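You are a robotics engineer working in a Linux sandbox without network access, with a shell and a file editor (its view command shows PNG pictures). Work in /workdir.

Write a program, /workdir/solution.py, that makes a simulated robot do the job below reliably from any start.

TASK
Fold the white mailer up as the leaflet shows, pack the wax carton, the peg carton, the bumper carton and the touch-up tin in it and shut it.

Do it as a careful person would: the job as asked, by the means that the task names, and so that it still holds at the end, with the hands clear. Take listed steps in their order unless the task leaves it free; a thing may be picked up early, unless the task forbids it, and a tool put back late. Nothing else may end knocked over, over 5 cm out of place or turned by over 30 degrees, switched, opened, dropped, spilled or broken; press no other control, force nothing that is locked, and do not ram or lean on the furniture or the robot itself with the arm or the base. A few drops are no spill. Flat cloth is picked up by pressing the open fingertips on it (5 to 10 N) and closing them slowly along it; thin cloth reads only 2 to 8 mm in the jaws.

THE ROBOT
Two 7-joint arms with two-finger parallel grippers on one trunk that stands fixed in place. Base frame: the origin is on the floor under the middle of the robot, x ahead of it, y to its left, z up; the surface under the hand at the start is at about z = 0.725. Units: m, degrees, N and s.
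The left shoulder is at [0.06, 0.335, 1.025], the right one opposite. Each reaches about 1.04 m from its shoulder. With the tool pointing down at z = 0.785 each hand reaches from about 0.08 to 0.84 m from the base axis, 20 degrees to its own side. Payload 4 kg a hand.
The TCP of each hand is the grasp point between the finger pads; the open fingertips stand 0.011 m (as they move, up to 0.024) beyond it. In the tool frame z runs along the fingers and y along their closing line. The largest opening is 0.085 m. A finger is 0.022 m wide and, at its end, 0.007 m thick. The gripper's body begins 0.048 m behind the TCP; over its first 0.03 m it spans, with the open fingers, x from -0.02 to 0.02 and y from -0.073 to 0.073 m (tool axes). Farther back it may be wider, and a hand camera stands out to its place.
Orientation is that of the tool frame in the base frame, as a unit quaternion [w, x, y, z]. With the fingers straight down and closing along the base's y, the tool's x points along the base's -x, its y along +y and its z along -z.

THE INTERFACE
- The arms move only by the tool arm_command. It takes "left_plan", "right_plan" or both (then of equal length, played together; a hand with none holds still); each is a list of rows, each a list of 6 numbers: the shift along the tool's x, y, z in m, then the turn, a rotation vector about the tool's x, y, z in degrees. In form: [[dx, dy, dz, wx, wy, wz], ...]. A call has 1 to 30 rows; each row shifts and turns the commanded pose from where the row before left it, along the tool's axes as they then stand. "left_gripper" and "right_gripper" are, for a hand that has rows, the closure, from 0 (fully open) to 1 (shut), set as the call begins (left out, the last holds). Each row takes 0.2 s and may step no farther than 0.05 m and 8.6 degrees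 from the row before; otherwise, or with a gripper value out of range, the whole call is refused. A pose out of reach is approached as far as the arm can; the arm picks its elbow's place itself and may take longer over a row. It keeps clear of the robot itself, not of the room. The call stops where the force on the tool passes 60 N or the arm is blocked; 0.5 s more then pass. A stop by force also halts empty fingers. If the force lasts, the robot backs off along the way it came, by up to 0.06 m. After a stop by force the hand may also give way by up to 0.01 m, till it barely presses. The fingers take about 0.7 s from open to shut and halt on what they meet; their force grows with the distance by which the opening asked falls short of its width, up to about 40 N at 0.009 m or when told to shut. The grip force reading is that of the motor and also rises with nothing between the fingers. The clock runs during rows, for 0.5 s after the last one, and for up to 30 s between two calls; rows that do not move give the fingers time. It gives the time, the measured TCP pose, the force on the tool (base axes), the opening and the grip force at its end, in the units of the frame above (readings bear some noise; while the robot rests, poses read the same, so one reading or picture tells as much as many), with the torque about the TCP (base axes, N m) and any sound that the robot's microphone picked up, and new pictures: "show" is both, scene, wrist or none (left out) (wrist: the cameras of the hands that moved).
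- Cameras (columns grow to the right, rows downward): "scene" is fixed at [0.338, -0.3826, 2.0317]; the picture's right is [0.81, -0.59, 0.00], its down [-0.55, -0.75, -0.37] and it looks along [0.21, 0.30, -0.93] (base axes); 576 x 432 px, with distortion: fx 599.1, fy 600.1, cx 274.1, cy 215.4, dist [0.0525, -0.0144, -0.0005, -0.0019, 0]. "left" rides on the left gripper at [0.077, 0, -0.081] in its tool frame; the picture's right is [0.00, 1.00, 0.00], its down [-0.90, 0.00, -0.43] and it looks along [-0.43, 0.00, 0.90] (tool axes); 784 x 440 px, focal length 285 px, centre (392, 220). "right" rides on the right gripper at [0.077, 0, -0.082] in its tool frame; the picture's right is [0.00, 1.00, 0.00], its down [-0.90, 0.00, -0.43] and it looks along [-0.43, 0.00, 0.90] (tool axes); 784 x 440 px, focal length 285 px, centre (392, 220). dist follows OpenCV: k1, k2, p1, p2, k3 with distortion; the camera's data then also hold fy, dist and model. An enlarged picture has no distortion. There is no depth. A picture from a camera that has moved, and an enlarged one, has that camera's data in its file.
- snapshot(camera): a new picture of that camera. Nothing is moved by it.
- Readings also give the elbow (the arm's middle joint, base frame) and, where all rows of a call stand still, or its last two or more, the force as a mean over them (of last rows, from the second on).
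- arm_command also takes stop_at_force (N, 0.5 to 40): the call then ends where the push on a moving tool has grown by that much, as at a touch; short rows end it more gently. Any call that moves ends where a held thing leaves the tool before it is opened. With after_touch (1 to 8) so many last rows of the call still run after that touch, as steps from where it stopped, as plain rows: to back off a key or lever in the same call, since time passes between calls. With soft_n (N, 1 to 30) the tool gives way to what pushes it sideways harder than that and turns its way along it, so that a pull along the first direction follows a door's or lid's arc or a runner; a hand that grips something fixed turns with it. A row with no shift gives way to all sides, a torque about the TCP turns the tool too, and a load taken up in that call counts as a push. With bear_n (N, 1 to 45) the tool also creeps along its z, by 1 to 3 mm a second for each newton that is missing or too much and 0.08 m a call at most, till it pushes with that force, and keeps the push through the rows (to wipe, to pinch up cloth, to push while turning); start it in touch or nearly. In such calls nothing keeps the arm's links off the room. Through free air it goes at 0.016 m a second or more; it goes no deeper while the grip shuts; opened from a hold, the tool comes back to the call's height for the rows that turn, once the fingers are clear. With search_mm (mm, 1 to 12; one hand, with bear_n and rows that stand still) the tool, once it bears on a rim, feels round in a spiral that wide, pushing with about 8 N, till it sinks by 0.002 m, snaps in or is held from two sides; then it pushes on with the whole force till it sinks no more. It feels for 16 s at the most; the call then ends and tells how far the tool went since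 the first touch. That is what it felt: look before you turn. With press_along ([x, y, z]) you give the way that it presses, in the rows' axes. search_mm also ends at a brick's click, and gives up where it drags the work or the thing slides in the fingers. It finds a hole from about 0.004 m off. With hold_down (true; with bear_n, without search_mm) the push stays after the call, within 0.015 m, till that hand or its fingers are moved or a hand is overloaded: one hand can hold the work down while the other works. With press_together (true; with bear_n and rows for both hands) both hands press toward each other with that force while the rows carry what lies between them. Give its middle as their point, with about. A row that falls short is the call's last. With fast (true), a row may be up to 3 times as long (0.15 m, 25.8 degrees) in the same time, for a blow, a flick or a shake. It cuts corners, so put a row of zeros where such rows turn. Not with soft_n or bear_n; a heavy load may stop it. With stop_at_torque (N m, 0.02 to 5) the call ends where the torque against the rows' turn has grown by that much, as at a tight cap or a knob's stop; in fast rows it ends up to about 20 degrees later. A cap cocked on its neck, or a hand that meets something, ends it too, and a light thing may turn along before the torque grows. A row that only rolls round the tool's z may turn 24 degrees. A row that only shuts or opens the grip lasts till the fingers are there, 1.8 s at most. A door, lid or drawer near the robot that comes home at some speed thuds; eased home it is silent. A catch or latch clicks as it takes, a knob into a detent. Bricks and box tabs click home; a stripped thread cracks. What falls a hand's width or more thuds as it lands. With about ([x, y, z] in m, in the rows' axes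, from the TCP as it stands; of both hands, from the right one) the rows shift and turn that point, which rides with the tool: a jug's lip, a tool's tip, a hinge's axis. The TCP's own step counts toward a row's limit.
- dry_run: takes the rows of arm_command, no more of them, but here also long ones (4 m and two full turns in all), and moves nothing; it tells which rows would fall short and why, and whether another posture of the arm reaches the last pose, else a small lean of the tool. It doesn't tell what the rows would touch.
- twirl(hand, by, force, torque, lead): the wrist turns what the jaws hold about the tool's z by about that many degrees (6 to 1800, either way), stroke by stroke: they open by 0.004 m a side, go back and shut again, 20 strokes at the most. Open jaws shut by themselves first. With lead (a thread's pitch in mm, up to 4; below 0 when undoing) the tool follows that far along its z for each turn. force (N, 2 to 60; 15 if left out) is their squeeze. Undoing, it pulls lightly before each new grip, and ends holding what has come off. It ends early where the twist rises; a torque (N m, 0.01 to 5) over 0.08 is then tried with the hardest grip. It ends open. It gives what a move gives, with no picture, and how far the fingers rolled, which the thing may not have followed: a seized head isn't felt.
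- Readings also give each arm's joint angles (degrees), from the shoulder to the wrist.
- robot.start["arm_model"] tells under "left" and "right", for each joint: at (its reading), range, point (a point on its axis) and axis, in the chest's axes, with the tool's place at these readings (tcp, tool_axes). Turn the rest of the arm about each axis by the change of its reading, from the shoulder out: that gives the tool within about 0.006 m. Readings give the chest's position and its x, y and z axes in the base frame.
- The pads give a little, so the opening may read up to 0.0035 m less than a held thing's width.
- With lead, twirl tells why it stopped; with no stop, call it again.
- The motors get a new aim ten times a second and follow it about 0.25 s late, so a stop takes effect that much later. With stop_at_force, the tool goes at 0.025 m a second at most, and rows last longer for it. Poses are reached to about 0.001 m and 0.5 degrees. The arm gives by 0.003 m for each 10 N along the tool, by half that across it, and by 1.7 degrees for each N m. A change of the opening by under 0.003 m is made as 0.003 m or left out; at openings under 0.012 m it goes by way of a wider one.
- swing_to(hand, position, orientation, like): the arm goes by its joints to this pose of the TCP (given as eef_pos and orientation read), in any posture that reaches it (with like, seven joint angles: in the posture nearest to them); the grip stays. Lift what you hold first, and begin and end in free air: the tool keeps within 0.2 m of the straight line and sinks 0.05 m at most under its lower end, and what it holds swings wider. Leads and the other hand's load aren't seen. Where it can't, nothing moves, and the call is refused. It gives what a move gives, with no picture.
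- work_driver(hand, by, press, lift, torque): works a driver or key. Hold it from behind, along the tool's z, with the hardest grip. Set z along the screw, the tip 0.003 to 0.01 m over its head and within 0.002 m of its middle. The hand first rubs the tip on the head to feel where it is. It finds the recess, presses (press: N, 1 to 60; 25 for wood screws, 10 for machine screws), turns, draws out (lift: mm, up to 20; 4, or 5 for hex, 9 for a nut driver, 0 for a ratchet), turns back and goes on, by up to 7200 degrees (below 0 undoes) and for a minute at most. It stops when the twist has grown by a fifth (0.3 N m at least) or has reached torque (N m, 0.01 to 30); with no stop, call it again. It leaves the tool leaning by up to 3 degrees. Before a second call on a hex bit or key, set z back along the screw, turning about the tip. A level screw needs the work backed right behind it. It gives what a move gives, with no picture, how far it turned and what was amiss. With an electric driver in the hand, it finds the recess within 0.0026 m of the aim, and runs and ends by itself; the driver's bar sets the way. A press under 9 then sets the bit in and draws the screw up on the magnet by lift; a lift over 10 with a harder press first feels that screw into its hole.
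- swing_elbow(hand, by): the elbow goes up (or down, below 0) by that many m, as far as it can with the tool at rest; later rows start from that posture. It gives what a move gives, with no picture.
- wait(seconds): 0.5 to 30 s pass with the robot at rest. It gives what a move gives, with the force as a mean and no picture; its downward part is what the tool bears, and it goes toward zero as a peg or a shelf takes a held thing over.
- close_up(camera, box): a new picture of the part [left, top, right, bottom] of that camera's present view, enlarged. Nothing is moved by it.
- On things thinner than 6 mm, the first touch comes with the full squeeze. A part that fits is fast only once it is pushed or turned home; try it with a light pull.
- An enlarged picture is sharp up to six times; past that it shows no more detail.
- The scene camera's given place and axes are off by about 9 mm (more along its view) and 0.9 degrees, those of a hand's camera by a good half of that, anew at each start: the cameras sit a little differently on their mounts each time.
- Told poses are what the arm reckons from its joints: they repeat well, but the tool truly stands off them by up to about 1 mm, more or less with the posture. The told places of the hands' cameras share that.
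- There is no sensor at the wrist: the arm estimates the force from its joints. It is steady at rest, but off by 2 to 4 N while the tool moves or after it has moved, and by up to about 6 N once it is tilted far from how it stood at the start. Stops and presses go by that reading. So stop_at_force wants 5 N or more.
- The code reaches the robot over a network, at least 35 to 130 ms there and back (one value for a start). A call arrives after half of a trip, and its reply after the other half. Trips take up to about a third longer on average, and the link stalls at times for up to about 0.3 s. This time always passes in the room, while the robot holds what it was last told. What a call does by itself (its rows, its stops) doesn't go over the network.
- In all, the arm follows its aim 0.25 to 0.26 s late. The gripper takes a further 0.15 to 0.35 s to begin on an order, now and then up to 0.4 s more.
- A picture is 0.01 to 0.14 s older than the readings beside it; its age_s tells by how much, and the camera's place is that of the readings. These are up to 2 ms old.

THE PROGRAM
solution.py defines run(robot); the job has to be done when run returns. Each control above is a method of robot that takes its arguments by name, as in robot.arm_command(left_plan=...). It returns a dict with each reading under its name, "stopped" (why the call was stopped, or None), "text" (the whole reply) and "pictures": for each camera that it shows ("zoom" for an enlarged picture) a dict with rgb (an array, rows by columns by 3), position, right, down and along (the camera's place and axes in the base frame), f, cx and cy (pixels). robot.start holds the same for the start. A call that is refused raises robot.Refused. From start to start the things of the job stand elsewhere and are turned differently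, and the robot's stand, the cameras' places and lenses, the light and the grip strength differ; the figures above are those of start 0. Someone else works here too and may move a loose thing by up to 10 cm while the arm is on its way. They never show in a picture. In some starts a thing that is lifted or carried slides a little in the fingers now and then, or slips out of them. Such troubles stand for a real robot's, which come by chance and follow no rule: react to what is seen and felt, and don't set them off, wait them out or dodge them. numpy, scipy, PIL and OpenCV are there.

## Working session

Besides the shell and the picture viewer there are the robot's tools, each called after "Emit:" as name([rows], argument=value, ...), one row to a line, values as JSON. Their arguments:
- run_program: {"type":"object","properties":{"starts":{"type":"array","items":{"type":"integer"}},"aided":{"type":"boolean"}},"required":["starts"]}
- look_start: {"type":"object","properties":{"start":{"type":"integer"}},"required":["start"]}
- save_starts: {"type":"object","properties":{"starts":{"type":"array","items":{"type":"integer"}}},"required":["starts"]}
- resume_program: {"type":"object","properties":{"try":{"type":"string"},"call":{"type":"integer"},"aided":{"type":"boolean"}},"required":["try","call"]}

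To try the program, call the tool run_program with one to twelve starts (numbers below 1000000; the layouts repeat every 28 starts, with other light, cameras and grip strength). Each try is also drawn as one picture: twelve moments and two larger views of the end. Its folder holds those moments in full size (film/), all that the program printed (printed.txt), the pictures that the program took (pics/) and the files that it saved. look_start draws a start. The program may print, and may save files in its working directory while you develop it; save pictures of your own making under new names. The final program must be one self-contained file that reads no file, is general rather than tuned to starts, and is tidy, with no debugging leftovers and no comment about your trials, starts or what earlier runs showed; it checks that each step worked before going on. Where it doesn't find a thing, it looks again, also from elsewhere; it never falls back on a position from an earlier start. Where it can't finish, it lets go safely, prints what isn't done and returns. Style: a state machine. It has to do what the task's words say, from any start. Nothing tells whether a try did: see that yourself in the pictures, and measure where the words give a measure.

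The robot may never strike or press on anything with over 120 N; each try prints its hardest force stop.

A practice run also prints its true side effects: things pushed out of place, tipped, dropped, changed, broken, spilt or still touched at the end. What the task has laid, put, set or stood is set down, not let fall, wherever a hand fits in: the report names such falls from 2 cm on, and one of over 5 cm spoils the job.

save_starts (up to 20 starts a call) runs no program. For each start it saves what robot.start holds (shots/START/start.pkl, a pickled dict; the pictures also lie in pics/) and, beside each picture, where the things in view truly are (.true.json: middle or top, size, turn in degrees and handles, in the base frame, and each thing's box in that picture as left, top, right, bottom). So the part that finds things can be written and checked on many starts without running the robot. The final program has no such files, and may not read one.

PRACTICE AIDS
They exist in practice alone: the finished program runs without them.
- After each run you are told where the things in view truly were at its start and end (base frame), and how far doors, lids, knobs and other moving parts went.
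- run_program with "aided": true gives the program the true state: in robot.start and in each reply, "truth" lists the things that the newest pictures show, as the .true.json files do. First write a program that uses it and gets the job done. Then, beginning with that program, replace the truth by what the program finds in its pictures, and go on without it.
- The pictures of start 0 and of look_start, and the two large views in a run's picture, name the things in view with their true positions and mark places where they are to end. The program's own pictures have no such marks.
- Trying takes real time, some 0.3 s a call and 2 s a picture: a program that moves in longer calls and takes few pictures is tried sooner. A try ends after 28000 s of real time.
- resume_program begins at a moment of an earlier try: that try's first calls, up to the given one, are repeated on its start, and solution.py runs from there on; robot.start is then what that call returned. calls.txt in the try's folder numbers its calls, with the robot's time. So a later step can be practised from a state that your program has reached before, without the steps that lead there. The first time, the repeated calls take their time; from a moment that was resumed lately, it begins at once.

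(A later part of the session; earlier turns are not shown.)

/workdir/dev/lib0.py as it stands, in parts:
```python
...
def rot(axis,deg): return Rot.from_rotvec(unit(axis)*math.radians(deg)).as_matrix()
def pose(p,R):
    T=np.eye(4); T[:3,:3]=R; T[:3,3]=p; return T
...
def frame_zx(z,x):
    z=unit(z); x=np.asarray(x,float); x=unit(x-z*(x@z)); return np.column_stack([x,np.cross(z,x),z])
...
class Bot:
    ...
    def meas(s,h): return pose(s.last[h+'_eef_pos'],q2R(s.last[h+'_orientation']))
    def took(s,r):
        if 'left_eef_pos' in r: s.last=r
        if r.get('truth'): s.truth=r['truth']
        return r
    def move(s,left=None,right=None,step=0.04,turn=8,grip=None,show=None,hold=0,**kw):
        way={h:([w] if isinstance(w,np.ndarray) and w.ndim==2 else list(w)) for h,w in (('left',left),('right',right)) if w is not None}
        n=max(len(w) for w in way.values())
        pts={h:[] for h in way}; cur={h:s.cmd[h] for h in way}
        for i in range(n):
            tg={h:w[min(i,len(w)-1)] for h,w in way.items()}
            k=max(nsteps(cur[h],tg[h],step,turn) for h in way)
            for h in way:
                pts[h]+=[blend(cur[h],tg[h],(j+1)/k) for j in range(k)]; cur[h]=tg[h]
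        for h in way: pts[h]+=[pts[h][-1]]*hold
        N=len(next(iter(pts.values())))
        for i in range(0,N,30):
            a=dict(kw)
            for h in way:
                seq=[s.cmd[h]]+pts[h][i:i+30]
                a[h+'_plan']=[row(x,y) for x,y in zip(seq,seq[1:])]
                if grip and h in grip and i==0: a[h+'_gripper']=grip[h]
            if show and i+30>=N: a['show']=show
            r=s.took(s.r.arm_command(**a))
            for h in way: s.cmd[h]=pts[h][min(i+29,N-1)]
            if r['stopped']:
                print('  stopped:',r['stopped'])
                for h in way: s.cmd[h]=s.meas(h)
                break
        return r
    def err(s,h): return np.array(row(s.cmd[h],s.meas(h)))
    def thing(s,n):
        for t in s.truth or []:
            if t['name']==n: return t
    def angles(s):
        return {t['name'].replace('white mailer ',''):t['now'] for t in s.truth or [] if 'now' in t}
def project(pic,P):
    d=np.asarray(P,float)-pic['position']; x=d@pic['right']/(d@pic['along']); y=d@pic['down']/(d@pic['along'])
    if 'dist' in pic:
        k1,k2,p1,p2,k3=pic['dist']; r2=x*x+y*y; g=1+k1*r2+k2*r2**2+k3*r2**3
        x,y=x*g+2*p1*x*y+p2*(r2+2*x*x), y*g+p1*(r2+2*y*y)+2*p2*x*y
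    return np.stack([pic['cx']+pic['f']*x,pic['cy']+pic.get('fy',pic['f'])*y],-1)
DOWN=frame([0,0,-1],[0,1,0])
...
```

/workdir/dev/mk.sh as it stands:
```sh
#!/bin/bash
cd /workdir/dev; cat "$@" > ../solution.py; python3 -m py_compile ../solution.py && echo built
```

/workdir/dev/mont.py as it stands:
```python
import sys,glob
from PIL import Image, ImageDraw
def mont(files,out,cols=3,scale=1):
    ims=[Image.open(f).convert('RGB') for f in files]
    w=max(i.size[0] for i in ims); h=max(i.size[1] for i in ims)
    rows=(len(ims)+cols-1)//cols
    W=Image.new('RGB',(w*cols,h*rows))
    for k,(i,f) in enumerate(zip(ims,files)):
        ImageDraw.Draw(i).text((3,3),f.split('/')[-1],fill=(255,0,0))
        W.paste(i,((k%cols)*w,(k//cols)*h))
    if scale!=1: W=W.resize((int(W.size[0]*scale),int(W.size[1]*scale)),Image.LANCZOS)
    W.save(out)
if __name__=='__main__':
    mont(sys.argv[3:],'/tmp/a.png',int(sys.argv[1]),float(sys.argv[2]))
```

View /tmp/a.png

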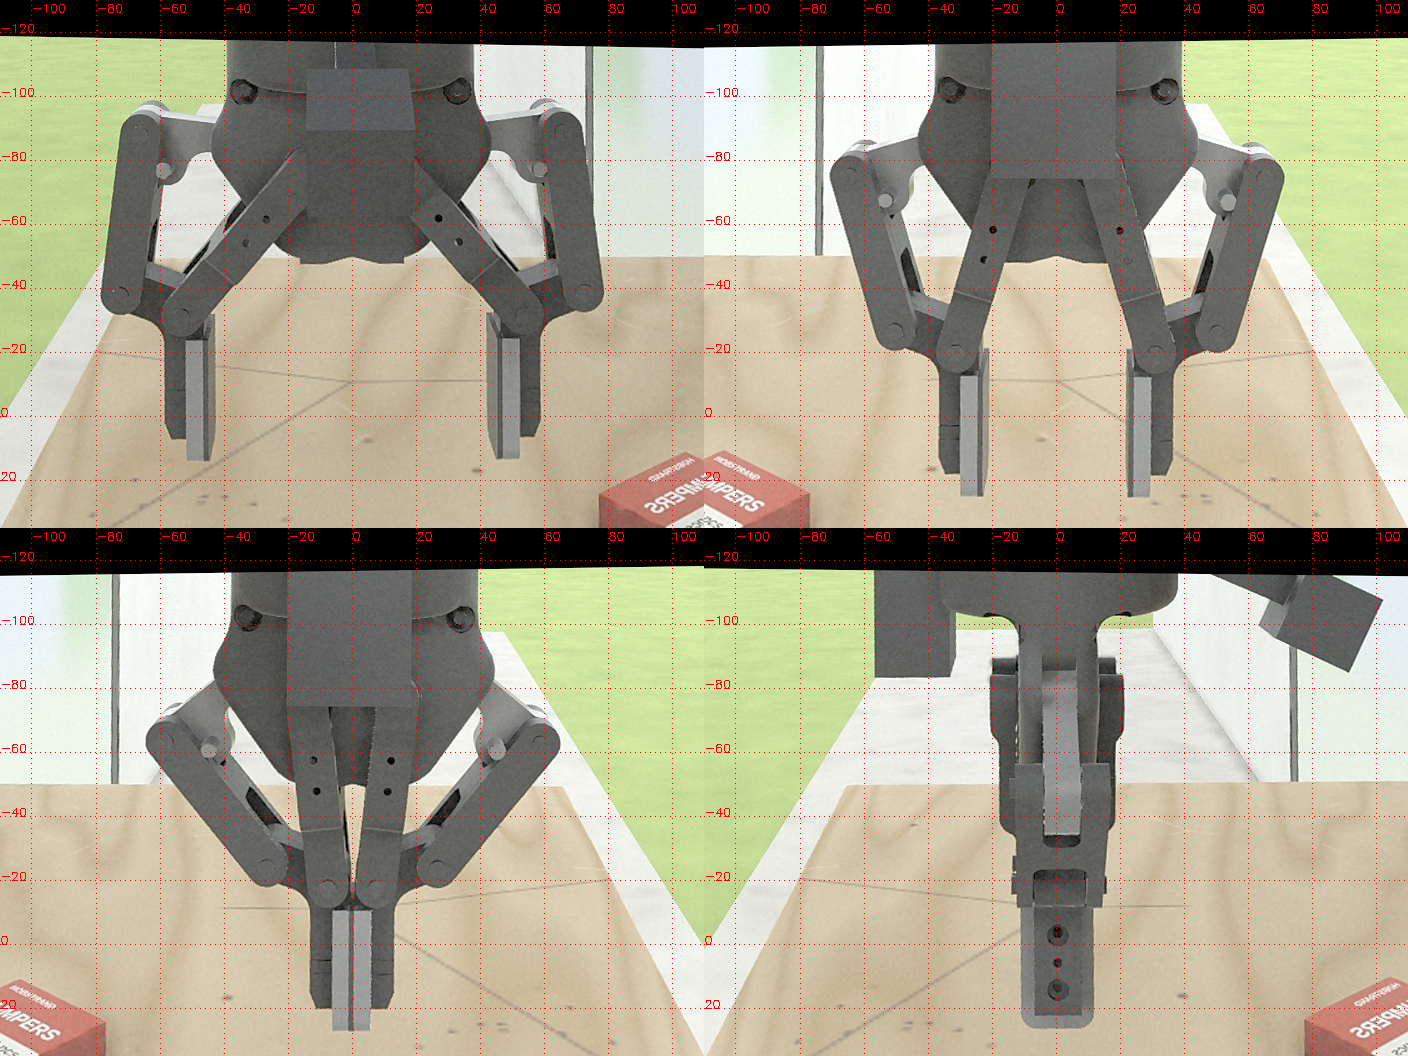

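```bash
cd /workdir/dev; cat >> lib0.py <<'EOF'
TABLE=.725
def tipz(w): return float(np.interp(w,[0,.02,.043,.064,.085],[.024,.0238,.0215,.0172,.011]))
LOG=open('log.txt','w')
def log(*a): print(*a,file=LOG,flush=True)
def mailer(b):
    m=b.thing('white mailer'); c=np.array(m['centre']); yaw=m['yaw']
    pts=[];
    ref={'left inner wall':(-.2167,0),'right inner wall':(.2167,0),'left wall top':(-.18,0),'right wall top':(.18,0),'left front ear':(-.135,-.0993),'right front ear':(.135,-.0993)}
    return pose([c[0],c[1],TABLE],rot([0,0,1],yaw))
def at(M,tip,z,x,off=(0,0,.024)):
    R=frame_zx(z,x); return M@pose(np.array(tip)*1e-3-R@np.array(off),R)
def lean(deg,az):
    t,a=math.radians(deg),math.radians(az); return np.array([-math.sin(t)*math.cos(a),-math.sin(t)*math.sin(a),-math.cos(t)])
def state(b,tag='',cam='scene'):
    b.took(b.r.snapshot(camera=cam)); m=b.thing('white mailer')
    log(tag,m and (m['centre'],m['yaw'],m['tilt']),{k:v for k,v in b.angles().items() if abs(v)>.5},'F',b.last['left_ft_force'],b.last['right_ft_force'])
def zoom(b,M,tag='',c=(0,60,30),w=.24):
    sc=b.scene; P=(M@np.r_[np.array(c)*1e-3,1])[:3]; u=project(sc,P); k=w*sc['f']/((P-sc['position'])@sc['along'])
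    box=[max(0,u[0]-k*1.33),max(0,u[1]-k),min(576,u[0]+k*1.33),min(432,u[1]+k)]
    b.took(b.r.close_up(camera='scene',box=[int(v) for v in box])); m=b.thing('white mailer')
    log(tag,m and (m['centre'],m['yaw'],m['tilt']),{k:v for k,v in b.angles().items() if abs(v)>.5},'F',b.last['left_ft_force'],b.last['right_ft_force'])
def tip_in(b,h,M,off=(0,0,.024)): return ((np.linalg.inv(M)@b.meas(h))@np.r_[off,1])[:3]*1000
def shifted(T,d): T=T.copy(); T[:3,3]+=d; return T
EOF
cat > e3.py <<'EOF'
def run(robot):
    b=Bot(robot); M=mailer(b); b.scene=robot.start['pictures']['scene']
    D=[0,0,-1]
    R=lambda z: at(M,[55,20,z],lean(30,0),[-1,0,0])
    L=lambda y,z,zz=D: at(M,[-50,y,z],zz,[0,1,0])
    b.move(left=L(-150,200),right=R(200),grip={'left':1,'right':1})
    log(b.last['left_joint angles'],b.last['right_joint angles'],b.err('left'),b.err('right'))
    b.move(left=L(-150,12),right=R(18),hold=2)
    log('free',b.last['left_ft_force'],b.last['right_ft_force'])
    r=b.move(right=R(0),step=.001,stop_at_force=6); log('R touch',tip_in(b,'right',M),r['right_ft_force'])
    r=b.move(right=shifted(b.cmd['right'],[0,0,-.003]),hold=2); log('R press',tip_in(b,'right',M),r['right_ft_force'])
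    r=b.move(left=L(-150,-6),step=.001,stop_at_force=6); log('L touch',tip_in(b,'left',M),r['left_ft_force'])
    b.cmd['left']=b.meas('left')
    for i in range(4):
        r=b.move(left=shifted(b.cmd['left'],[0,0,.0005]),hold=2); log('L up',tip_in(b,'left',M),r['left_ft_force'],b.err('left'))
        if r['left_ft_force'][2]<1.5: break
    z0=tip_in(b,'left',M)[2]
    for i in range(7):
        r=b.move(left=shifted(b.cmd['left'],M[:3,1]*.001),hold=2); log('L in',tip_in(b,'left',M),M[:3,:3].T@r['left_ft_force'],b.err('left')[:3]*1000)
    zoom(b,M,'pushed')
    for i in range(5):
        r=b.move(left=shifted(b.cmd['left'],M[:3,:3]@[0,.0003*(i+.5),.004]),step=.002,hold=2); log('L lift',tip_in(b,'left',M),M[:3,:3].T@r['left_ft_force'])
        if i in(1,4): zoom(b,M,'lift')
EOF
./mk.sh lib0.py e3.py; cat > last.sh <<'EOF'
#!/bin/bash
ls -d /workdir/runs/* | sort -V | tail -1
EOF
chmod +x last.sh
```

```text
built
```

Emit:
run_program(starts=[23], aided=true)

```text
start 23: the program ran to its end; ended at 35 s after 22 calls; force stops 0; side effects: none; picture: runs/008_start23/film.png
truly, at the start (base frame, m): white mailer middle [0.572, -0.053, 0.726], turned -88.0 degrees; wax carton middle [0.752, 0.289, 0.733], turned -166.0 degrees; white mailer inside top [0.576, -0.053, 0.728], turned -88.0 degrees; peg carton middle [0.716, 0.172, 0.735], turned 169.0 degrees; bumper carton middle [0.694, -0.319, 0.734], turned 143.0 degrees; touch-up tin middle [0.863, -0.296, 0.737], turned 59.0 degrees; white mailer left inner wall middle [0.563, 0.164, 0.726], turned to 0.0 degrees (shut 90.0, open 0.0); white mailer left wall top middle [0.565, 0.127, 0.726], turned to 0.0 degrees (shut 90.0, open 0.0); white mailer left outer wall middle [0.566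, 0.089, 0.726], turned to 0.0 degrees (shut 90.0, open 0.0); white mailer left front ear middle [0.467, 0.078, 0.726], turned to -0.0 degrees (shut 90.0, open 0.0); white mailer left back ear middle [0.665, 0.086, 0.726], turned to 0.0 degrees (shut 90.0, open 0.0); white mailer front wall middle [0.471, -0.057, 0.726], turned to 0.0 degrees (shut 90.0, open 0.0); white mailer right front ear middle [0.478, -0.192, 0.726], turned to -0.0 degrees (shut 90.0, open 0.0); white mailer right inner wall middle [0.58, -0.269, 0.726], turned to 0.0 degrees (shut 90.0, open 0.0); white mailer right wall top middle [0.579, -0.233, 0.726], turned to 0.0 degrees (shut 90.0, open 0.0); white mailer right outer wall middle [0.577, -0.195, 0.726], turned to 0.0 degrees (shut 90.0, open 0.0)
truly, at the end (base frame, m): white mailer middle [0.572, -0.053, 0.726], turned -88.0 degrees; wax carton middle [0.752, 0.289, 0.733], turned -166.0 degrees; white mailer inside top [0.576, -0.053, 0.728], turned -88.0 degrees; peg carton middle [0.716, 0.172, 0.735], turned 169.0 degrees; bumper carton middle [0.694, -0.319, 0.734], turned 143.0 degrees; touch-up tin middle [0.863, -0.296, 0.737], turned 59.0 degrees; white mailer left front ear middle [0.467, 0.078, 0.726], turned to -0.0 degrees (shut 90.0, open 0.0); white mailer right outer wall middle [0.577, -0.195, 0.726], turned to 0.0 degrees (shut 90.0, open 0.0); white mailer right wall top middle [0.579, -0.233, 0.726], turned to 0.0 degrees (shut 90.0, open 0.0); white mailer right inner wall middle [0.58, -0.269, 0.726], turned to 0.0 degrees (shut 90.0, open 0.0); white mailer left outer wall middle [0.566, 0.089, 0.726], turned to 0.0 degrees (shut 90.0, open 0.0); white mailer left wall top middle [0.565, 0.127, 0.726], turned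 to 0.0 degrees (shut 90.0, open 0.0); white mailer right back ear middle [0.676, -0.184, 0.726], turned to 0.0 degrees (shut 90.0, open 0.0); white mailer left inner wall middle [0.563, 0.164, 0.726], turned to 0.0 degrees (shut 90.0, open 0.0); white mailer right front ear middle [0.478, -0.192, 0.726], turned to -0.0 degrees (shut 90.0, open 0.0); white mailer front wall middle [0.471, -0.057, 0.726], turned to 0.0 degrees (shut 90.0, open 0.0)
truly, parts that move: white mailer left inner wall turns from 90 (shut) to 0 (open) degrees: 0 at the start, 0 to 0 on the way, 0 at the end; white mailer left wall top turns from 90 (shut) to 0 (open) degrees: 0 at the start, 0 to 0 on the way, 0 at the end; white mailer left outer wall turns from 90 (shut) to 0 (open) degrees: 0 at the start, 0 to 0 on the way, 0 at the end; white mailer left front ear turns from 90 (shut) to 0 (open) degrees: -0 at the start, -0 to -0 on the way, -0 at the end; white mailer left back ear turns from 90 (shut) to 0 (open) degrees: 0 at the start, 0 to 0 on the way, 0 at the end; white mailer front wall turns from 90 (shut) to 0 (open) degrees: 0 at the start, 0 to 0 on the way, 0 at the end; white mailer right front ear turns from 90 (shut) to 0 (open) degrees: -0 at the start, -0 to -0 on the way, -0 at the end; white mailer right inner wall turns from 90 (shut) to 0 (open) degrees: 0 at the start, 0 to 0 on the way, 0 at the end
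```

```bash
cd /workdir; d=$(dev/last.sh); cat $d/log.txt; python3 dev/mont.py 3 1 $d/pics/*zoom.png
```

```text
[-1.2, 77.6, -117.1, 84.7, 78.8, 117.3, 175.6] [-23.8, 44.1, -62.0, 74.8, 21.7, 79.4, 102.1] [  0.0541  -0.0826  -0.0136  -0.2522  -0.2611 -93.1901] [ -0.031   -0.0591  -0.0784  10.885  -11.4638 -41.1353]
free [1.1, 1.7, 2.2] [-1.0, 1.5, 0.0]
R touch [149.8067   7.3009  57.3194] [-2.2, -0.2, 0.0]
R press [149.7138   7.5042  53.9194] [-2.3, 0.7, 2.3]
L touch [-132.3539  -95.7362    7.7001] [0.4, -0.2, 1.6]
L up [-132.3511  -95.5683    8.0002] [0.3, -0.2, 1.6] [-0.      0.0001  0.0002 -0.162  -0.0073  0.0002]
L up [-132.4441  -95.3649    9.2002] [0.8, -1.1, -0.9] [ 0.0001  0.0003 -0.0005 -0.162  -0.0073  0.0002]
L in [-132.4127  -94.4655    9.1002] [ 0.1383  1.0958 -0.9   ] [ 0.0456  0.2056 -0.4002]
L in [-132.4777  -93.4626    9.2002] [-0.803 -0.072  0.5  ] [ 0.11    0.2121 -0.5003]
L in [-132.1465  -92.5736    9.1002] [1.5026 0.0476 2.2   ] [-0.2142  0.0828 -0.3994]
L in [-132.1011  -91.2744    9.2002] [-0.789   0.3277  2.3   ] [-0.2764  0.379  -0.4993]
L in [-132.0732  -90.4749    9.2002] [-0.5787  0.6206  1.5   ] [-0.2932  0.1773 -0.4992]
L in [-132.0348  -89.3756    9.0002] [-0.2928  0.2103 -0.1   ] [-0.3364  0.2744 -0.2991]
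L in [-131.9999  -88.3762    9.4002] [ 0.3312  0.889  -0.3   ] [-0.3724  0.2718 -0.699 ]
pushed ([0.572, -0.053, 0.726], -88.0, 0) {} F [0.9, -0.3, -0.3] [-2.4, 0.6, 2.4]
L lift [-132.0069  -88.5761   12.2002] [0.1418 1.1958 0.6   ]
L lift [-131.807   -88.583    16.4002] [1.1063 0.1615 1.2   ]
lift ([0.572, -0.053, 0.726], -88.0, 0) {} F [0.2, -1.1, 1.2] [-2.4, 0.7, 2.3]
L lift [-131.7861  -87.9834   20.4002] [-2.0987  0.0733  1.8   ]
L lift [-131.8546  -87.0805   24.3002] [-0.1196  2.3056  1.5   ]
L lift [-131.9092  -85.7778   28.2002] [0.7205 0.5752 1.3   ]
lift ([0.572, -0.053, 0.726], -88.0, 0) {} F [0.6, -0.7, 1.3] [-2.5, 0.6, 2.3]
```

```bash
cd /workdir/dev; cat >> lib0.py <<'EOF'
def split(h,R):
    z=R[:,2]; ax=np.cross([0,0,-1],z); s=np.linalg.norm(ax)
    tilt=ax/s*math.atan2(s,-z[2]) if s>1e-9 else np.zeros(3)
    Y=Rot.from_rotvec(-tilt).as_matrix()@R@DOWN.T; yaw=math.degrees(math.atan2(Y[1,0],Y[0,0]))
    return tilt,((yaw+35)%360-35 if h=='left' else (yaw+325)%360-325)
def way(h,A,B,n=None):
    (t0,y0),(t1,y1)=split(h,A[:3,:3]),split(h,B[:3,:3])
    n=n or max(1,math.ceil((abs(y1-y0)+np.degrees(np.linalg.norm(t1-t0)))/8),math.ceil(np.linalg.norm(A[:3,3]-B[:3,3])/.04))
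    return [pose(A[:3,3]+(B[:3,3]-A[:3,3])*s,Rot.from_rotvec(t0+(t1-t0)*s).as_matrix()@rot([0,0,1],y0+(y1-y0)*s)@DOWN) for s in np.arange(1,n+1)/n]
def travel(b,left=None,right=None,**kw):
    tg={h:T for h,T in (('left',left),('right',right)) if T is not None}
    n=max(len(way(h,b.cmd[h],T)) for h,T in tg.items())
    r=b.move(**{h:way(h,b.cmd[h],T,n) for h,T in tg.items()},step=.049,turn=8.5,**kw)
    for h in tg:
        e=b.err(h)
        if np.linalg.norm(e[:3])>.004 or np.linalg.norm(e[3:])>2:
            log('SHORT',h,e,b.last[h+'_joint angles'],[l for l in r['text'].split('\n') if 'reach' in l or 'short' in l]); raise SystemExit
    return r
EOF
sed -i "s/b.move(left=L(-150,200)/travel(b,left=L(-150,200)/" e3.py; ./mk.sh lib0.py e3.py
```

```text
built
```

Emit:
run_program(starts=[23], aided=true)

```text
start 23: the program ran to its end; ended at 36 s after 22 calls; force stops 0; side effects: kit box is still touched; picture: runs/009_start23/film.png
truly, at the start (base frame, m): white mailer middle [0.572, -0.053, 0.726], turned -88.0 degrees; wax carton middle [0.752, 0.289, 0.733], turned -166.0 degrees; white mailer inside top [0.576, -0.053, 0.728], turned -88.0 degrees; peg carton middle [0.716, 0.172, 0.735], turned 169.0 degrees; bumper carton middle [0.694, -0.319, 0.734], turned 143.0 degrees; touch-up tin middle [0.863, -0.296, 0.737], turned 59.0 degrees; white mailer left inner wall middle [0.563, 0.164, 0.726], turned to 0.0 degrees (shut 90.0, open 0.0); white mailer left wall top middle [0.565, 0.127, 0.726], turned to 0.0 degrees (shut 90.0, open 0.0); white mailer left outer wall middle [0.566, 0.089, 0.726], turned to 0.0 degrees (shut 90.0, open 0.0); white mailer left front ear middle [0.467, 0.078, 0.726], turned to -0.0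 degrees (shut 90.0, open 0.0); white mailer left back ear middle [0.665, 0.086, 0.726], turned to 0.0 degrees (shut 90.0, open 0.0); white mailer front wall middle [0.471, -0.057, 0.726], turned to 0.0 degrees (shut 90.0, open 0.0); white mailer right front ear middle [0.478, -0.192, 0.726], turned to -0.0 degrees (shut 90.0, open 0.0); white mailer right inner wall middle [0.58, -0.269, 0.726], turned to 0.0 degrees (shut 90.0, open 0.0); white mailer right wall top middle [0.579, -0.233, 0.726], turned to 0.0 degrees (shut 90.0, open 0.0); white mailer right outer wall middle [0.577, -0.195, 0.726], turned to 0.0 degrees (shut 90.0, open 0.0)
truly, at the end (base frame, m): white mailer middle [0.574, -0.053, 0.726], turned -88.0 degrees; wax carton middle [0.752, 0.289, 0.733], turned -166.0 degrees; white mailer inside top [0.578, -0.053, 0.728], turned -88.0 degrees; peg carton middle [0.716, 0.172, 0.735], turned 169.0 degrees; bumper carton middle [0.694, -0.319, 0.734], turned 143.0 degrees; touch-up tin middle [0.863, -0.296, 0.737], turned 59.0 degrees; white mailer front wall middle [0.474, -0.056, 0.727], turned to 0.0 degrees (shut 90.0, open 0.0); white mailer right outer wall middle [0.578, -0.195, 0.726], turned to 0.0 degrees (shut 90.0, open 0.0); white mailer left front ear middle [0.47, 0.079, 0.727], turned to 0.0 degrees (shut 90.0, open 0.0); white mailer right back ear middle [0.677, -0.185, 0.727], turned to 0.0 degrees (shut 90.0, open 0.0); white mailer back wall middle [0.674, -0.05, 0.726], turned to -0.0 degrees (shut 90.0, open 0.0); white mailer right wall top middle [0.58, -0.233, 0.726], turned to -0.0 degrees (shut 90.0, open 0.0); white mailer right front ear middle [0.479, -0.191, 0.727], turned to 0.0 degrees (shut 90.0, open 0.0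); white mailer right inner wall middle [0.581, -0.269, 0.726], turned to 0.0 degrees (shut 90.0, open 0.0); white mailer left outer wall middle [0.569, 0.09, 0.726], turned to -0.0 degrees (shut 90.0, open 0.0); white mailer right lid wing middle [0.778, -0.169, 0.727], turned to 0.0 degrees (shut 90.0, open 0.0)
truly, parts that move: white mailer left inner wall turns from 90 (shut) to 0 (open) degrees: 0 at the start, 0 to 0 on the way, 0 at the end; white mailer left wall top turns from 90 (shut) to 0 (open) degrees: 0 at the start, 0 to 0 on the way, 0 at the end; white mailer left outer wall turns from 90 (shut) to 0 (open) degrees: 0 at the start, 0 to 0 on the way, -0 at the end; white mailer left front ear turns from 90 (shut) to 0 (open) degrees: -0 at the start, -0 to -0 on the way, 0 at the end; white mailer left back ear turns from 90 (shut) to 0 (open) degrees: 0 at the start, 0 to 0 on the way, 0 at the end; white mailer front wall turns from 90 (shut) to 0 (open) degrees: 0 at the start, 0 to 0 on the way, 0 at the end; white mailer right front ear turns from 90 (shut) to 0 (open) degrees: -0 at the start, -0 to -0 on the way, 0 at the end; white mailer right inner wall turns from 90 (shut) to 0 (open) degrees: 0 at the start, 0 to 0 on the way, 0 at the end
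  stopped: stopped in row 15 (right hand): the force on the tool changed by as much as was asked; the commanded pose now lies on the row's line, as far along as the tool got
  stopped: stopped in row 17 (left hand): the force on the tool changed by as much as was asked; the commanded pose now lies on the row's line, as far along as the tool got
```

```bash
cd /workdir; d=$(dev/last.sh); cat $d/log.txt; python3 dev/mont.py 3 1 $d/pics/*zoom.png
```

```text
[44.9, 29.6, 2.9, 85.3, -1.6, 65.0, -43.8] [-20.3, 49.5, -53.1, 76.5, 9.9, 59.7, 70.2] [-0.0003 -0.0001  0.0006 -0.1166  0.1126 -0.0624] [ 0.0002  0.0005 -0.0001  0.3278  0.0027 -0.093 ]
free [0.3, 0.6, 1.2] [-0.6, -0.6, 1.3]
R touch [55.33   19.6249  8.1162] [-1.2, 0.2, 1.5]
R press [55.3946 19.6457  8.0365] [-2.6, -0.7, 5.9]
L touch [ -50.0879 -150.6437   -0.4   ] [2.0, 0.7, 2.7]
L up [ -49.9321 -150.4002   -0.3999] [2.2, 0.4, 2.3] [ 0.0002  0.0001  0.0005 -0.1165  0.1126 -0.    ]
L up [ -50.0286 -150.2968    0.5001] [2.0, 0.6, -0.1] [ 0.0003  0.      0.0001 -0.1165  0.1126 -0.    ]
L in [ -49.7982 -149.4523    0.5   ] [0.5486 1.3817 0.    ] [0.1925 0.2416 0.1   ]
L in [ -49.9658 -148.4979    0.2001] [0.0035 0.0999 1.    ] [0.0988 0.0732 0.4   ]
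L in [ -50.1342 -147.5914    0.2001] [-1.4921  0.2522  2.2   ] [ 0.0051 -0.0952  0.4   ]
L in [ -49.889  -146.2992    0.2001] [0.4102 0.2859 1.5   ] [0.2975 0.1498 0.4   ]
L in [ -49.8689 -145.7476    0.3   ] [ 0.789  -0.3277  0.5   ] [-0.1028  0.1711  0.3   ]
L in [ -49.834  -144.7482    0.3   ] [0.3033 0.0895 0.3   ] [-0.1034  0.206   0.3   ]
L in [ -49.6922 -143.5524    0.2   ] [-0.1301  2.0058  3.    ] [0.0925 0.3476 0.4   ]
pushed ([0.574, -0.053, 0.726], -88.0, 0) {} F [2.0, 0.2, 3.0] [-1.2, 0.0, 0.7]
L lift [ -49.7913 -143.5009    4.5001] [0.7938 2.6739 1.6   ]
L lift [ -49.8982 -143.6973    8.0001] [ 0.8344  0.9715 -0.2   ]
lift ([0.574, -0.053, 0.726], -88.0, 0) {} F [1.0, -0.8, -0.2] [-1.2, 0.2, 0.9]
L lift [ -50.0701 -142.8908   12.7001] [-1.5222  2.2545 -0.5   ]
L lift [ -50.2351 -141.8844   16.5001] [ 0.7995 -0.0279 -0.1   ]
L lift [ -50.0003 -140.892    20.1001] [ 0.6612 -1.1238 -1.8   ]
lift ([0.574, -0.053, 0.726], -88.0, 0) {} F [-1.1, -0.7, -1.8] [-1.3, 0.2, 0.8]
```

```bash
cd /workdir/dev; sed -i "s/print('  stopped:',r\['stopped'\])/log('  stopped:',r['stopped'][:70])/" lib0.py; cat > e3.py <<'EOF'
def run(robot):
    b=Bot(robot); M=mailer(b); b.scene=robot.start['pictures']['scene']
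    D=[0,0,-1]
    R=lambda z: at(M,[55,20,z],lean(30,0),[-1,0,0])
    L=lambda y,z,zz=D: at(M,[-70,y,z],zz,[0,1,0],off=(.011,0,.0236))
    travel(b,left=L(-140,200),right=R(200),grip={'left':1,'right':1})
    b.move(left=L(-140,6),right=R(11),hold=2)
    r=b.move(right=b.cmd['right'],hold=3,bear_n=15,hold_down=True); log('R hold',tip_in(b,'right',M),r['right_ft_force'],r['text'].split('chest')[0][-300:])
    r=b.move(left=L(-140,-6),step=.001,stop_at_force=6); log('L touch',tip_in(b,'left',M),r['left_ft_force'],r['right_ft_force'])
    z0=tip_in(b,'left',M)[2]+.4
    off=(.011,0,.0236)
    def rep(t): log(t,tip_in(b,'left',M,off),M[:3,:3].T@b.last['left_ft_force'],M[:3,:3].T@b.last['right_ft_force'])
    b.move(left=L(-140,z0),hold=1); rep('L0')
    b.move(left=L(-133.5,z0),step=.001,hold=2); rep('pushed')
    def edge(t,d=1.5):
        t=math.radians(t); s=np.interp(math.degrees(t),[45,85],[0,15])
        return L(-66.6-(68.4-d)*math.cos(t)-1.5*math.sin(t),z0+(68.4-d)*math.sin(t)-s)
    def face(t,r=50):
        t=math.radians(t); return L(-66.6-r*math.cos(t)-1.5*math.sin(t),1.5+r*math.sin(t)-1.5*math.cos(t))
    b.move(left=[edge(t) for t in range(2,21,2)],hold=2); rep('20'); zoom(b,M,'20')
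    b.move(left=[edge(t) for t in range(24,61,4)],hold=2); rep('60'); zoom(b,M,'60')
    b.move(left=L(-150,30),step=.01,hold=2); rep('rel'); zoom(b,M,'rel60')
EOF
./mk.sh lib0.py e3.py
```

```text
built
```

Emit:
run_program(starts=[23], aided=true)

```text
start 23: the program ran to its end; ended at 24 s after 12 calls; force stops 0; side effects: kit box is still touched; picture: runs/010_start23/film.png
truly, at the start (base frame, m): white mailer middle [0.572, -0.053, 0.726], turned -88.0 degrees; wax carton middle [0.752, 0.289, 0.733], turned -166.0 degrees; white mailer inside top [0.576, -0.053, 0.728], turned -88.0 degrees; peg carton middle [0.716, 0.172, 0.735], turned 169.0 degrees; bumper carton middle [0.694, -0.319, 0.734], turned 143.0 degrees; touch-up tin middle [0.863, -0.296, 0.737], turned 59.0 degrees; white mailer left inner wall middle [0.563, 0.164, 0.726], turned to 0.0 degrees (shut 90.0, open 0.0); white mailer left wall top middle [0.565, 0.127, 0.726], turned to 0.0 degrees (shut 90.0, open 0.0); white mailer left outer wall middle [0.566, 0.089, 0.726], turned to 0.0 degrees (shut 90.0, open 0.0); white mailer left front ear middle [0.467, 0.078, 0.726], turned to -0.0 degrees (shut 90.0, open 0.0); white mailer left back ear middle [0.665, 0.086, 0.726], turned to 0.0 degrees (shut 90.0, open 0.0); white mailer front wall middle [0.471, -0.057, 0.726], turned to 0.0 degrees (shut 90.0, open 0.0); white mailer right front ear middle [0.478, -0.192, 0.726], turned to -0.0 degrees (shut 90.0, open 0.0); white mailer right inner wall middle [0.58, -0.269, 0.726], turned to 0.0 degrees (shut 90.0, open 0.0); white mailer right wall top middle [0.579, -0.233, 0.726], turned to 0.0 degrees (shut 90.0, open 0.0); white mailer right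 outer wall middle [0.577, -0.195, 0.726], turned to 0.0 degrees (shut 90.0, open 0.0)
truly, at the end (base frame, m): white mailer middle [0.573, -0.051, 0.726], turned -88.0 degrees; wax carton middle [0.752, 0.289, 0.733], turned -166.0 degrees; white mailer inside top [0.577, -0.051, 0.728], turned -88.0 degrees; peg carton middle [0.716, 0.172, 0.735], turned 169.0 degrees; bumper carton middle [0.694, -0.319, 0.734], turned 143.0 degrees; touch-up tin middle [0.863, -0.296, 0.737], turned 59.0 degrees; white mailer right outer wall middle [0.579, -0.193, 0.727], turned to 0.0 degrees (shut 90.0, open 0.0); white mailer left front ear middle [0.469, 0.08, 0.727], turned to 0.0 degrees (shut 90.0, open 0.0); white mailer front wall middle [0.473, -0.055, 0.727], turned to 0.0 degrees (shut 90.0, open 0.0); white mailer back wall middle [0.674, -0.047, 0.726], turned to 0.0 degrees (shut 90.0, open 0.0); white mailer right back ear middle [0.677, -0.182, 0.727], turned to 0.0 degrees (shut 90.0, open 0.0); white mailer right wall top middle [0.58, -0.231, 0.727], turned to -0.0 degrees (shut 90.0, open 0.0); white mailer right front ear middle [0.479, -0.19, 0.727], turned to 0.0 degrees (shut 90.0, open 0.0); white mailer right inner wall middle [0.581, -0.267, 0.727], turned to -0.0 degrees (shut 90.0, open 0.0); white mailer left outer wall middle [0.567, 0.091, 0.726], turned to -0.0 degrees (shut 90.0, open 0.0); white mailer right lid wing middle [0.778, -0.166, 0.727], turned to 0.0 degrees (shut 90.0, open 0.0)
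truly, parts that move: white mailer left inner wall turns from 90 (shut) to 0 (open) degrees: 0 at the start, 0 to 0 on the way, 0 at the end; white mailer left wall top turns from 90 (shut) to 0 (open) degrees: 0 at the start, 0 to 0 on the way, -0 at the end; white mailer left outer wall turns from 90 (shut) to 0 (open) degrees: 0 at the start, 0 to 0 on the way, -0 at the end; white mailer left front ear turns from 90 (shut) to 0 (open) degrees: -0 at the start, -0 to -0 on the way, 0 at the end; white mailer left back ear turns from 90 (shut) to 0 (open) degrees: 0 at the start, 0 to 0 on the way, 0 at the end; white mailer front wall turns from 90 (shut) to 0 (open) degrees: 0 at the start, 0 to 0 on the way, 0 at the end; white mailer right front ear turns from 90 (shut) to 0 (open) degrees: -0 at the start, -0 to -0 on the way, 0 at the end; white mailer right inner wall turns from 90 (shut) to 0 (open) degrees: 0 at the start, 0 to 0 on the way, -0 at the end
```

```bash
cd /workdir; d=$(dev/last.sh); cat $d/log.txt; python3 dev/mont.py 3 1 $d/pics/*zoom.png
```

```text
R hold [51.3748 21.3696  7.7608] [-4.1, -5.8, 13.4]  -4.28, 10.01]
right_still pressing with: 15
right_wrist_torque: [-0.02, -0.16, -0.06]
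right_grip_width: 0.0
right_finger_force: 18.0
right_joint angles: [-17.4, 65.0, -45.0, 84.9, 16.7, 37.6, 74.1]
right_elbow: [0.42, -0.4498, 1.207]
right joints allow a turn about the tool's z of: [310.0, -130.0]

  stopped: stopped in row 12 (left hand): the force on the tool changed by as muc
L touch [ -69.6179 -151.1625   -0.4   ] [-0.7, 0.0, -1.2] [-4.2, -5.5, 13.3]
L0 [ -69.508  -140.1659    0.1   ] [-0.1313 -0.896  -1.4   ] [ 5.3501 -4.3894 13.3   ]
pushed [ -69.7948 -134.0522    0.1   ] [ 0.2138  0.3928 -0.3   ] [ 5.3466 -4.4893 13.1   ]
20 [ -70.0619 -130.2406   22.9   ] [-0.6206 -0.5787  0.    ] [ 5.2536 -4.286  13.1   ]
20 ([0.573, -0.051, 0.726], -88.0, 0) {} F [-0.6, 0.6, 0.0] [-4.1, -5.4, 13.1]
60 [ -69.8703 -101.83     52.2   ] [-0.172   0.8065  0.1   ] [ 5.2571 -4.186  13.3   ]
60 ([0.573, -0.051, 0.726], -88.0, 0) {} F [0.8, 0.2, 0.1] [-4.0, -5.4, 13.3]
rel [ -70.5635 -150.3353   29.9   ] [-0.5159  2.4195  2.7   ] [ 5.2571 -4.186  13.2   ]
rel60 ([0.573, -0.051, 0.726], -88.0, 0) {} F [2.4, 0.6, 2.7] [-4.0, -5.4, 13.2]
```

```bash
cd /workdir/dev; python3 - <<'EOF'
s=open('e3.py').read()
s=s.replace("bear_n=15,hold_down=True)","bear_n=15,hold_down=True,press_along=[float(v) for v in b.cmd['right'][:3,:3].T@[0,0,-1]])").replace(",r['text'].split('chest')[0][-300:]","")
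s=s.replace("b.move(left=L(-133.5,z0),step=.001,hold=2); rep('pushed')","""b.move(left=L(-128,z0),step=.0005,stop_at_force=6); rep('pushed'); ye=tip_in(b,'left',M,off)[1]
    b.move(left=b.cmd['left'],hold=2); rep('rest')
    b.move(left=shifted(b.cmd['left'],M[:3,1]*.001),hold=2); rep('rest2'); zoom(b,M,'0')""")
s=s.replace("-66.6-(68.4-d)","ye+68.4-(68.4-d)").replace("d=1.5","d=1.")
open('e3.py','w').write(s)
EOF
./mk.sh lib0.py e3.py
```

```text
built
```

Emit:
run_program(starts=[23], aided=true)

```text
start 23: the program ran to its end; ended at 28 s after 15 calls; force stops 0; side effects: kit box is still touched; picture: runs/011_start23/film.png
truly, at the start (base frame, m): white mailer middle [0.572, -0.053, 0.726], turned -88.0 degrees; wax carton middle [0.752, 0.289, 0.733], turned -166.0 degrees; white mailer inside top [0.576, -0.053, 0.728], turned -88.0 degrees; peg carton middle [0.716, 0.172, 0.735], turned 169.0 degrees; bumper carton middle [0.694, -0.319, 0.734], turned 143.0 degrees; touch-up tin middle [0.863, -0.296, 0.737], turned 59.0 degrees; white mailer left inner wall middle [0.563, 0.164, 0.726], turned to 0.0 degrees (shut 90.0, open 0.0); white mailer left wall top middle [0.565, 0.127, 0.726], turned to 0.0 degrees (shut 90.0, open 0.0); white mailer left outer wall middle [0.566, 0.089, 0.726], turned to 0.0 degrees (shut 90.0, open 0.0); white mailer left front ear middle [0.467, 0.078, 0.726], turned to -0.0 degrees (shut 90.0, open 0.0); white mailer left back ear middle [0.665, 0.086, 0.726], turned to 0.0 degrees (shut 90.0, open 0.0); white mailer front wall middle [0.471, -0.057, 0.726], turned to 0.0 degrees (shut 90.0, open 0.0); white mailer right front ear middle [0.478, -0.192, 0.726], turned to -0.0 degrees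 (shut 90.0, open 0.0); white mailer right inner wall middle [0.58, -0.269, 0.726], turned to 0.0 degrees (shut 90.0, open 0.0); white mailer right wall top middle [0.579, -0.233, 0.726], turned to 0.0 degrees (shut 90.0, open 0.0); white mailer right outer wall middle [0.577, -0.195, 0.726], turned to 0.0 degrees (shut 90.0, open 0.0)
truly, at the end (base frame, m): white mailer middle [0.574, -0.052, 0.726], turned -88.0 degrees; wax carton middle [0.752, 0.289, 0.733], turned -166.0 degrees; white mailer inside top [0.578, -0.052, 0.728], turned -88.0 degrees; peg carton middle [0.716, 0.172, 0.735], turned 169.0 degrees; bumper carton middle [0.694, -0.319, 0.734], turned 143.0 degrees; touch-up tin middle [0.863, -0.296, 0.737], turned 59.0 degrees; white mailer right outer wall middle [0.578, -0.195, 0.727], turned to 0.0 degrees (shut 90.0, open 0.0); white mailer front wall middle [0.474, -0.055, 0.727], turned to 1.1 degrees (shut 90.0, open 0.0); white mailer left front ear middle [0.471, 0.08, 0.727], turned to 0.0 degrees (shut 90.0, open 0.0); white mailer right back ear middle [0.677, -0.185, 0.727], turned to 0.0 degrees (shut 90.0, open 0.0); white mailer back wall middle [0.675, -0.05, 0.726], turned to 0.0 degrees (shut 90.0, open 0.0); white mailer right wall top middle [0.579, -0.232, 0.727], turned to -0.0 degrees (shut 90.0, open 0.0); white mailer right front ear middle [0.478, -0.19, 0.727], turned to 0.0 degrees (shut 90.0, open 0.0); white mailer right inner wall middle [0.58, -0.269, 0.727], turned to -0.0 degrees (shut 90.0, open 0.0); white mailer left outer wall middle [0.57, 0.09, 0.726], turned to -0.0 degrees (shut 90.0, open 0.0); white mailer right lid wing middle [0.778, -0.17, 0.727], turned to 0.0 degrees (shut 90.0, open 0.0)
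truly, parts that move: white mailer left inner wall turns from 90 (shut) to 0 (open) degrees: 0 at the start, 0 to 0 on the way, 0 at the end; white mailer left wall top turns from 90 (shut) to 0 (open) degrees: 0 at the start, 0 to 0 on the way, 0 at the end; white mailer left outer wall turns from 90 (shut) to 0 (open) degrees: 0 at the start, 0 to 0 on the way, -0 at the end; white mailer left front ear turns from 90 (shut) to 0 (open) degrees: -0 at the start, -0 to -0 on the way, 0 at the end; white mailer left back ear turns from 90 (shut) to 0 (open) degrees: 0 at the start, 0 to 0 on the way, 0 at the end; white mailer front wall turns from 90 (shut) to 0 (open) degrees: 0 at the start, 0 to 1.1 on the way, 1.1 at the end; white mailer right front ear turns from 90 (shut) to 0 (open) degrees: -0 at the start, -0 to -0 on the way, 0 at the end; white mailer right inner wall turns from 90 (shut) to 0 (open) degrees: 0 at the start, 0 to 0 on the way, -0 at the end
```

```bash
cd /workdir; d=$(dev/last.sh); cat $d/log.txt; python3 dev/mont.py 2 1 $d/pics/*zoom.png
```

```text
R hold [55.2812 20.1655  7.7522] [-6.5, -2.9, 14.9]
  stopped: stopped in row 11 (left hand): the force on the tool changed by as muc
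L touch [ -69.5529 -152.1653   -0.5   ] [2.8, -1.4, 0.6] [-6.4, -2.8, 14.9]
L0 [ -70.2726 -139.1386    0.1   ] [0.8274 0.7716 2.2   ] [ 2.475  -6.4903 14.8   ]
  stopped: stopped in row 18 (left hand): the force on the tool changed by as muc
pushed [ -70.2421 -132.5357   -0.1   ] [ 2.0883 -0.3731  1.    ] [ 1.5349 -4.7565 14.9   ]
rest [ -70.2456 -132.6356    0.1   ] [2.0058 0.1301 1.3   ] [ 1.5349 -4.7565 15.    ]
rest2 [ -70.2395 -132.4829    0.1781] [ 1.5188 -2.3544  1.6   ] [ 1.5419 -4.5566 15.    ]
0 ([0.574, -0.053, 0.726], -88.0, 0) {} F [-2.3, -1.6, 1.6] [-4.5, -1.7, 15.0]
20 [ -69.6853 -128.0524   22.5   ] [-1.6641  1.0587  1.2   ] [ 1.4559 -4.1533 14.9   ]
20 ([0.574, -0.052, 0.726], -88.0, 0) {'front wall': 1.1} F [1.0, 1.7, 1.2] [-4.1, -1.6, 14.9]
60 [-69.9724 -99.0247  52.3   ] [-0.1894  0.3068  1.3   ] [ 1.3525 -4.2498 14.8   ]
60 ([0.574, -0.052, 0.726], -88.0, 0) {'front wall': 1.1} F [0.3, 0.2, 1.3] [-4.2, -1.5, 14.8]
rel [ -69.8535 -150.0599   29.3   ] [1.1656 1.8605 3.4   ] [ 1.3595 -4.0499 14.8   ]
rel60 ([0.574, -0.052, 0.726], -88.0, 0) {'front wall': 1.1} F [1.9, -1.1, 3.4] [-4.0, -1.5, 14.8]
```

```bash
cd /workdir/dev; cat >> lib0.py <<'EOF'
def hold(b,h,n=15):
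    return b.move(**{h:b.cmd[h]},hold=3,bear_n=n,hold_down=True,press_along=[float(v) for v in b.cmd[h][:3,:3].T@[0,0,-1]])
EOF
cat > e3.py <<'EOF'
def run(robot):
    b=Bot(robot); M=mailer(b); b.scene=robot.start['pictures']['scene']
    D=[0,0,-1]
    R=lambda z: at(M,[20,70,z],lean(35,0),[-1,0,0],off=(-.011,0,.011))
    off=(.011,0,.0236)
    L=lambda y,z,zz=D: at(M,[-40,y,z],zz,[0,1,0],off=off)
    travel(b,left=L(-140,200),right=R(200),grip={'left':1,'right':0})
    b.move(left=L(-140,4),right=R(6),hold=2)
    r=hold(b,'right',20); log('R hold',tip_in(b,'right',M,(-.011,0,.011)),r['right_ft_force'],r['right_grip_width'])
    z0=0.2
    def rep(t): log(t,tip_in(b,'left',M,off),M[:3,:3].T@b.last['left_ft_force'],M[:3,:3].T@b.last['right_ft_force'])
    b.move(left=L(-140,z0),hold=1); rep('L0')
    for y in (-135,-134,-133,-132):
        b.move(left=L(y,z0),step=.002,hold=2); rep(f'pushed {y}')
    zoom(b,M,'0')
    def edge(t,d=3):
        t=math.radians(t); s=np.interp(math.degrees(t),[45,85],[0,15])
        return L(-66.6-(68.4-d)*math.cos(t)-1.5*math.sin(t),z0+(68.4-d)*math.sin(t)-s)
    def face(t,r=50):
        t=math.radians(t); return L(-66.6-r*math.cos(t)-1.5*math.sin(t),1.5+r*math.sin(t)-1.5*math.cos(t))
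    b.move(left=[edge(t) for t in range(2,7,2)],hold=2); rep('6'); zoom(b,M,'6')
    b.move(left=[edge(t) for t in range(8,21,2)],hold=2); rep('20'); zoom(b,M,'20')
    b.move(left=[edge(t) for t in range(24,61,4)],hold=2); rep('60'); zoom(b,M,'60')
    b.move(left=L(-150,30),step=.01,hold=2); rep('rel'); zoom(b,M,'rel60')
EOF
./mk.sh lib0.py e3.py
```

```text
built
```

Emit:
run_program(starts=[23], aided=true)

```text
start 23: the program ran to its end; ended at 25 s after 17 calls; force stops 0; side effects: kit box is still touched; kit box back is still touched; picture: runs/012_start23/film.png
truly, at the start (base frame, m): white mailer middle [0.572, -0.053, 0.726], turned -88.0 degrees; wax carton middle [0.752, 0.289, 0.733], turned -166.0 degrees; white mailer inside top [0.576, -0.053, 0.728], turned -88.0 degrees; peg carton middle [0.716, 0.172, 0.735], turned 169.0 degrees; bumper carton middle [0.694, -0.319, 0.734], turned 143.0 degrees; touch-up tin middle [0.863, -0.296, 0.737], turned 59.0 degrees; white mailer left inner wall middle [0.563, 0.164, 0.726], turned to 0.0 degrees (shut 90.0, open 0.0); white mailer left wall top middle [0.565, 0.127, 0.726], turned to 0.0 degrees (shut 90.0, open 0.0); white mailer left outer wall middle [0.566, 0.089, 0.726], turned to 0.0 degrees (shut 90.0, open 0.0); white mailer left front ear middle [0.467, 0.078, 0.726], turned to -0.0 degrees (shut 90.0, open 0.0); white mailer left back ear middle [0.665, 0.086, 0.726], turned to 0.0 degrees (shut 90.0, open 0.0); white mailer front wall middle [0.471, -0.057, 0.726], turned to 0.0 degrees (shut 90.0, open 0.0); white mailer right front ear middle [0.478, -0.192, 0.726], turned to -0.0 degrees (shut 90.0, open 0.0); white mailer right inner wall middle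 [0.58, -0.269, 0.726], turned to 0.0 degrees (shut 90.0, open 0.0); white mailer right wall top middle [0.579, -0.233, 0.726], turned to 0.0 degrees (shut 90.0, open 0.0); white mailer right outer wall middle [0.577, -0.195, 0.726], turned to 0.0 degrees (shut 90.0, open 0.0)
truly, at the end (base frame, m): white mailer middle [0.572, -0.053, 0.726], turned -88.0 degrees; wax carton middle [0.752, 0.289, 0.733], turned -166.0 degrees; white mailer inside top [0.576, -0.052, 0.728], turned -88.0 degrees; peg carton middle [0.716, 0.172, 0.735], turned 169.0 degrees; bumper carton middle [0.694, -0.319, 0.734], turned 143.0 degrees; touch-up tin middle [0.863, -0.296, 0.737], turned 59.0 degrees; white mailer back wall middle [0.673, -0.049, 0.726], turned to -0.0 degrees (shut 90.0, open 0.0); white mailer front wall middle [0.472, -0.056, 0.727], turned to 1.1 degrees (shut 90.0, open 0.0); white mailer right back ear middle [0.677, -0.184, 0.727], turned to 0.0 degrees (shut 90.0, open 0.0); white mailer left front ear middle [0.468, 0.078, 0.727], turned to 0.0 degrees (shut 90.0, open 0.0); white mailer lid middle [0.772, -0.045, 0.726], turned to 0.0 degrees (shut 90.0, open 0.0); white mailer right outer wall middle [0.578, -0.195, 0.726], turned to 0.0 degrees (shut 90.0, open 0.0); white mailer left back ear middle [0.666, 0.086, 0.727], turned to 0.0 degrees (shut 90.0, open 0.0); white mailer right lid wing middle [0.777, -0.167, 0.727], turned to 0.0 degrees (shut 90.0, open 0.0); white mailer left outer wall middle [0.567, 0.09, 0.727], turned to 0.0 degrees (shut 90.0, open 0.0); white mailer right wall top middle [0.579, -0.232, 0.727], turned to -0.0 degrees (shut 90.0, open 0.0)
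truly, parts that move: white mailer left inner wall turns from 90 (shut) to 0 (open) degrees: 0 at the start, 0 to 0 on the way, 0 at the end; white mailer left wall top turns from 90 (shut) to 0 (open) degrees: 0 at the start, 0 to 0 on the way, 0 at the end; white mailer left outer wall turns from 90 (shut) to 0 (open) degrees: 0 at the start, 0 to 0 on the way, 0 at the end; white mailer left front ear turns from 90 (shut) to 0 (open) degrees: -0 at the start, -0 to -0 on the way, 0 at the end; white mailer left back ear turns from 90 (shut) to 0 (open) degrees: 0 at the start, 0 to 0 on the way, 0 at the end; white mailer front wall turns from 90 (shut) to 0 (open) degrees: 0 at the start, 0 to 1.1 on the way, 1.1 at the end; white mailer right front ear turns from 90 (shut) to 0 (open) degrees: -0 at the start, -0 to -0 on the way, -0 at the end; white mailer right inner wall turns from 90 (shut) to 0 (open) degrees: 0 at the start, 0 to 0 on the way, 0 at the end
```

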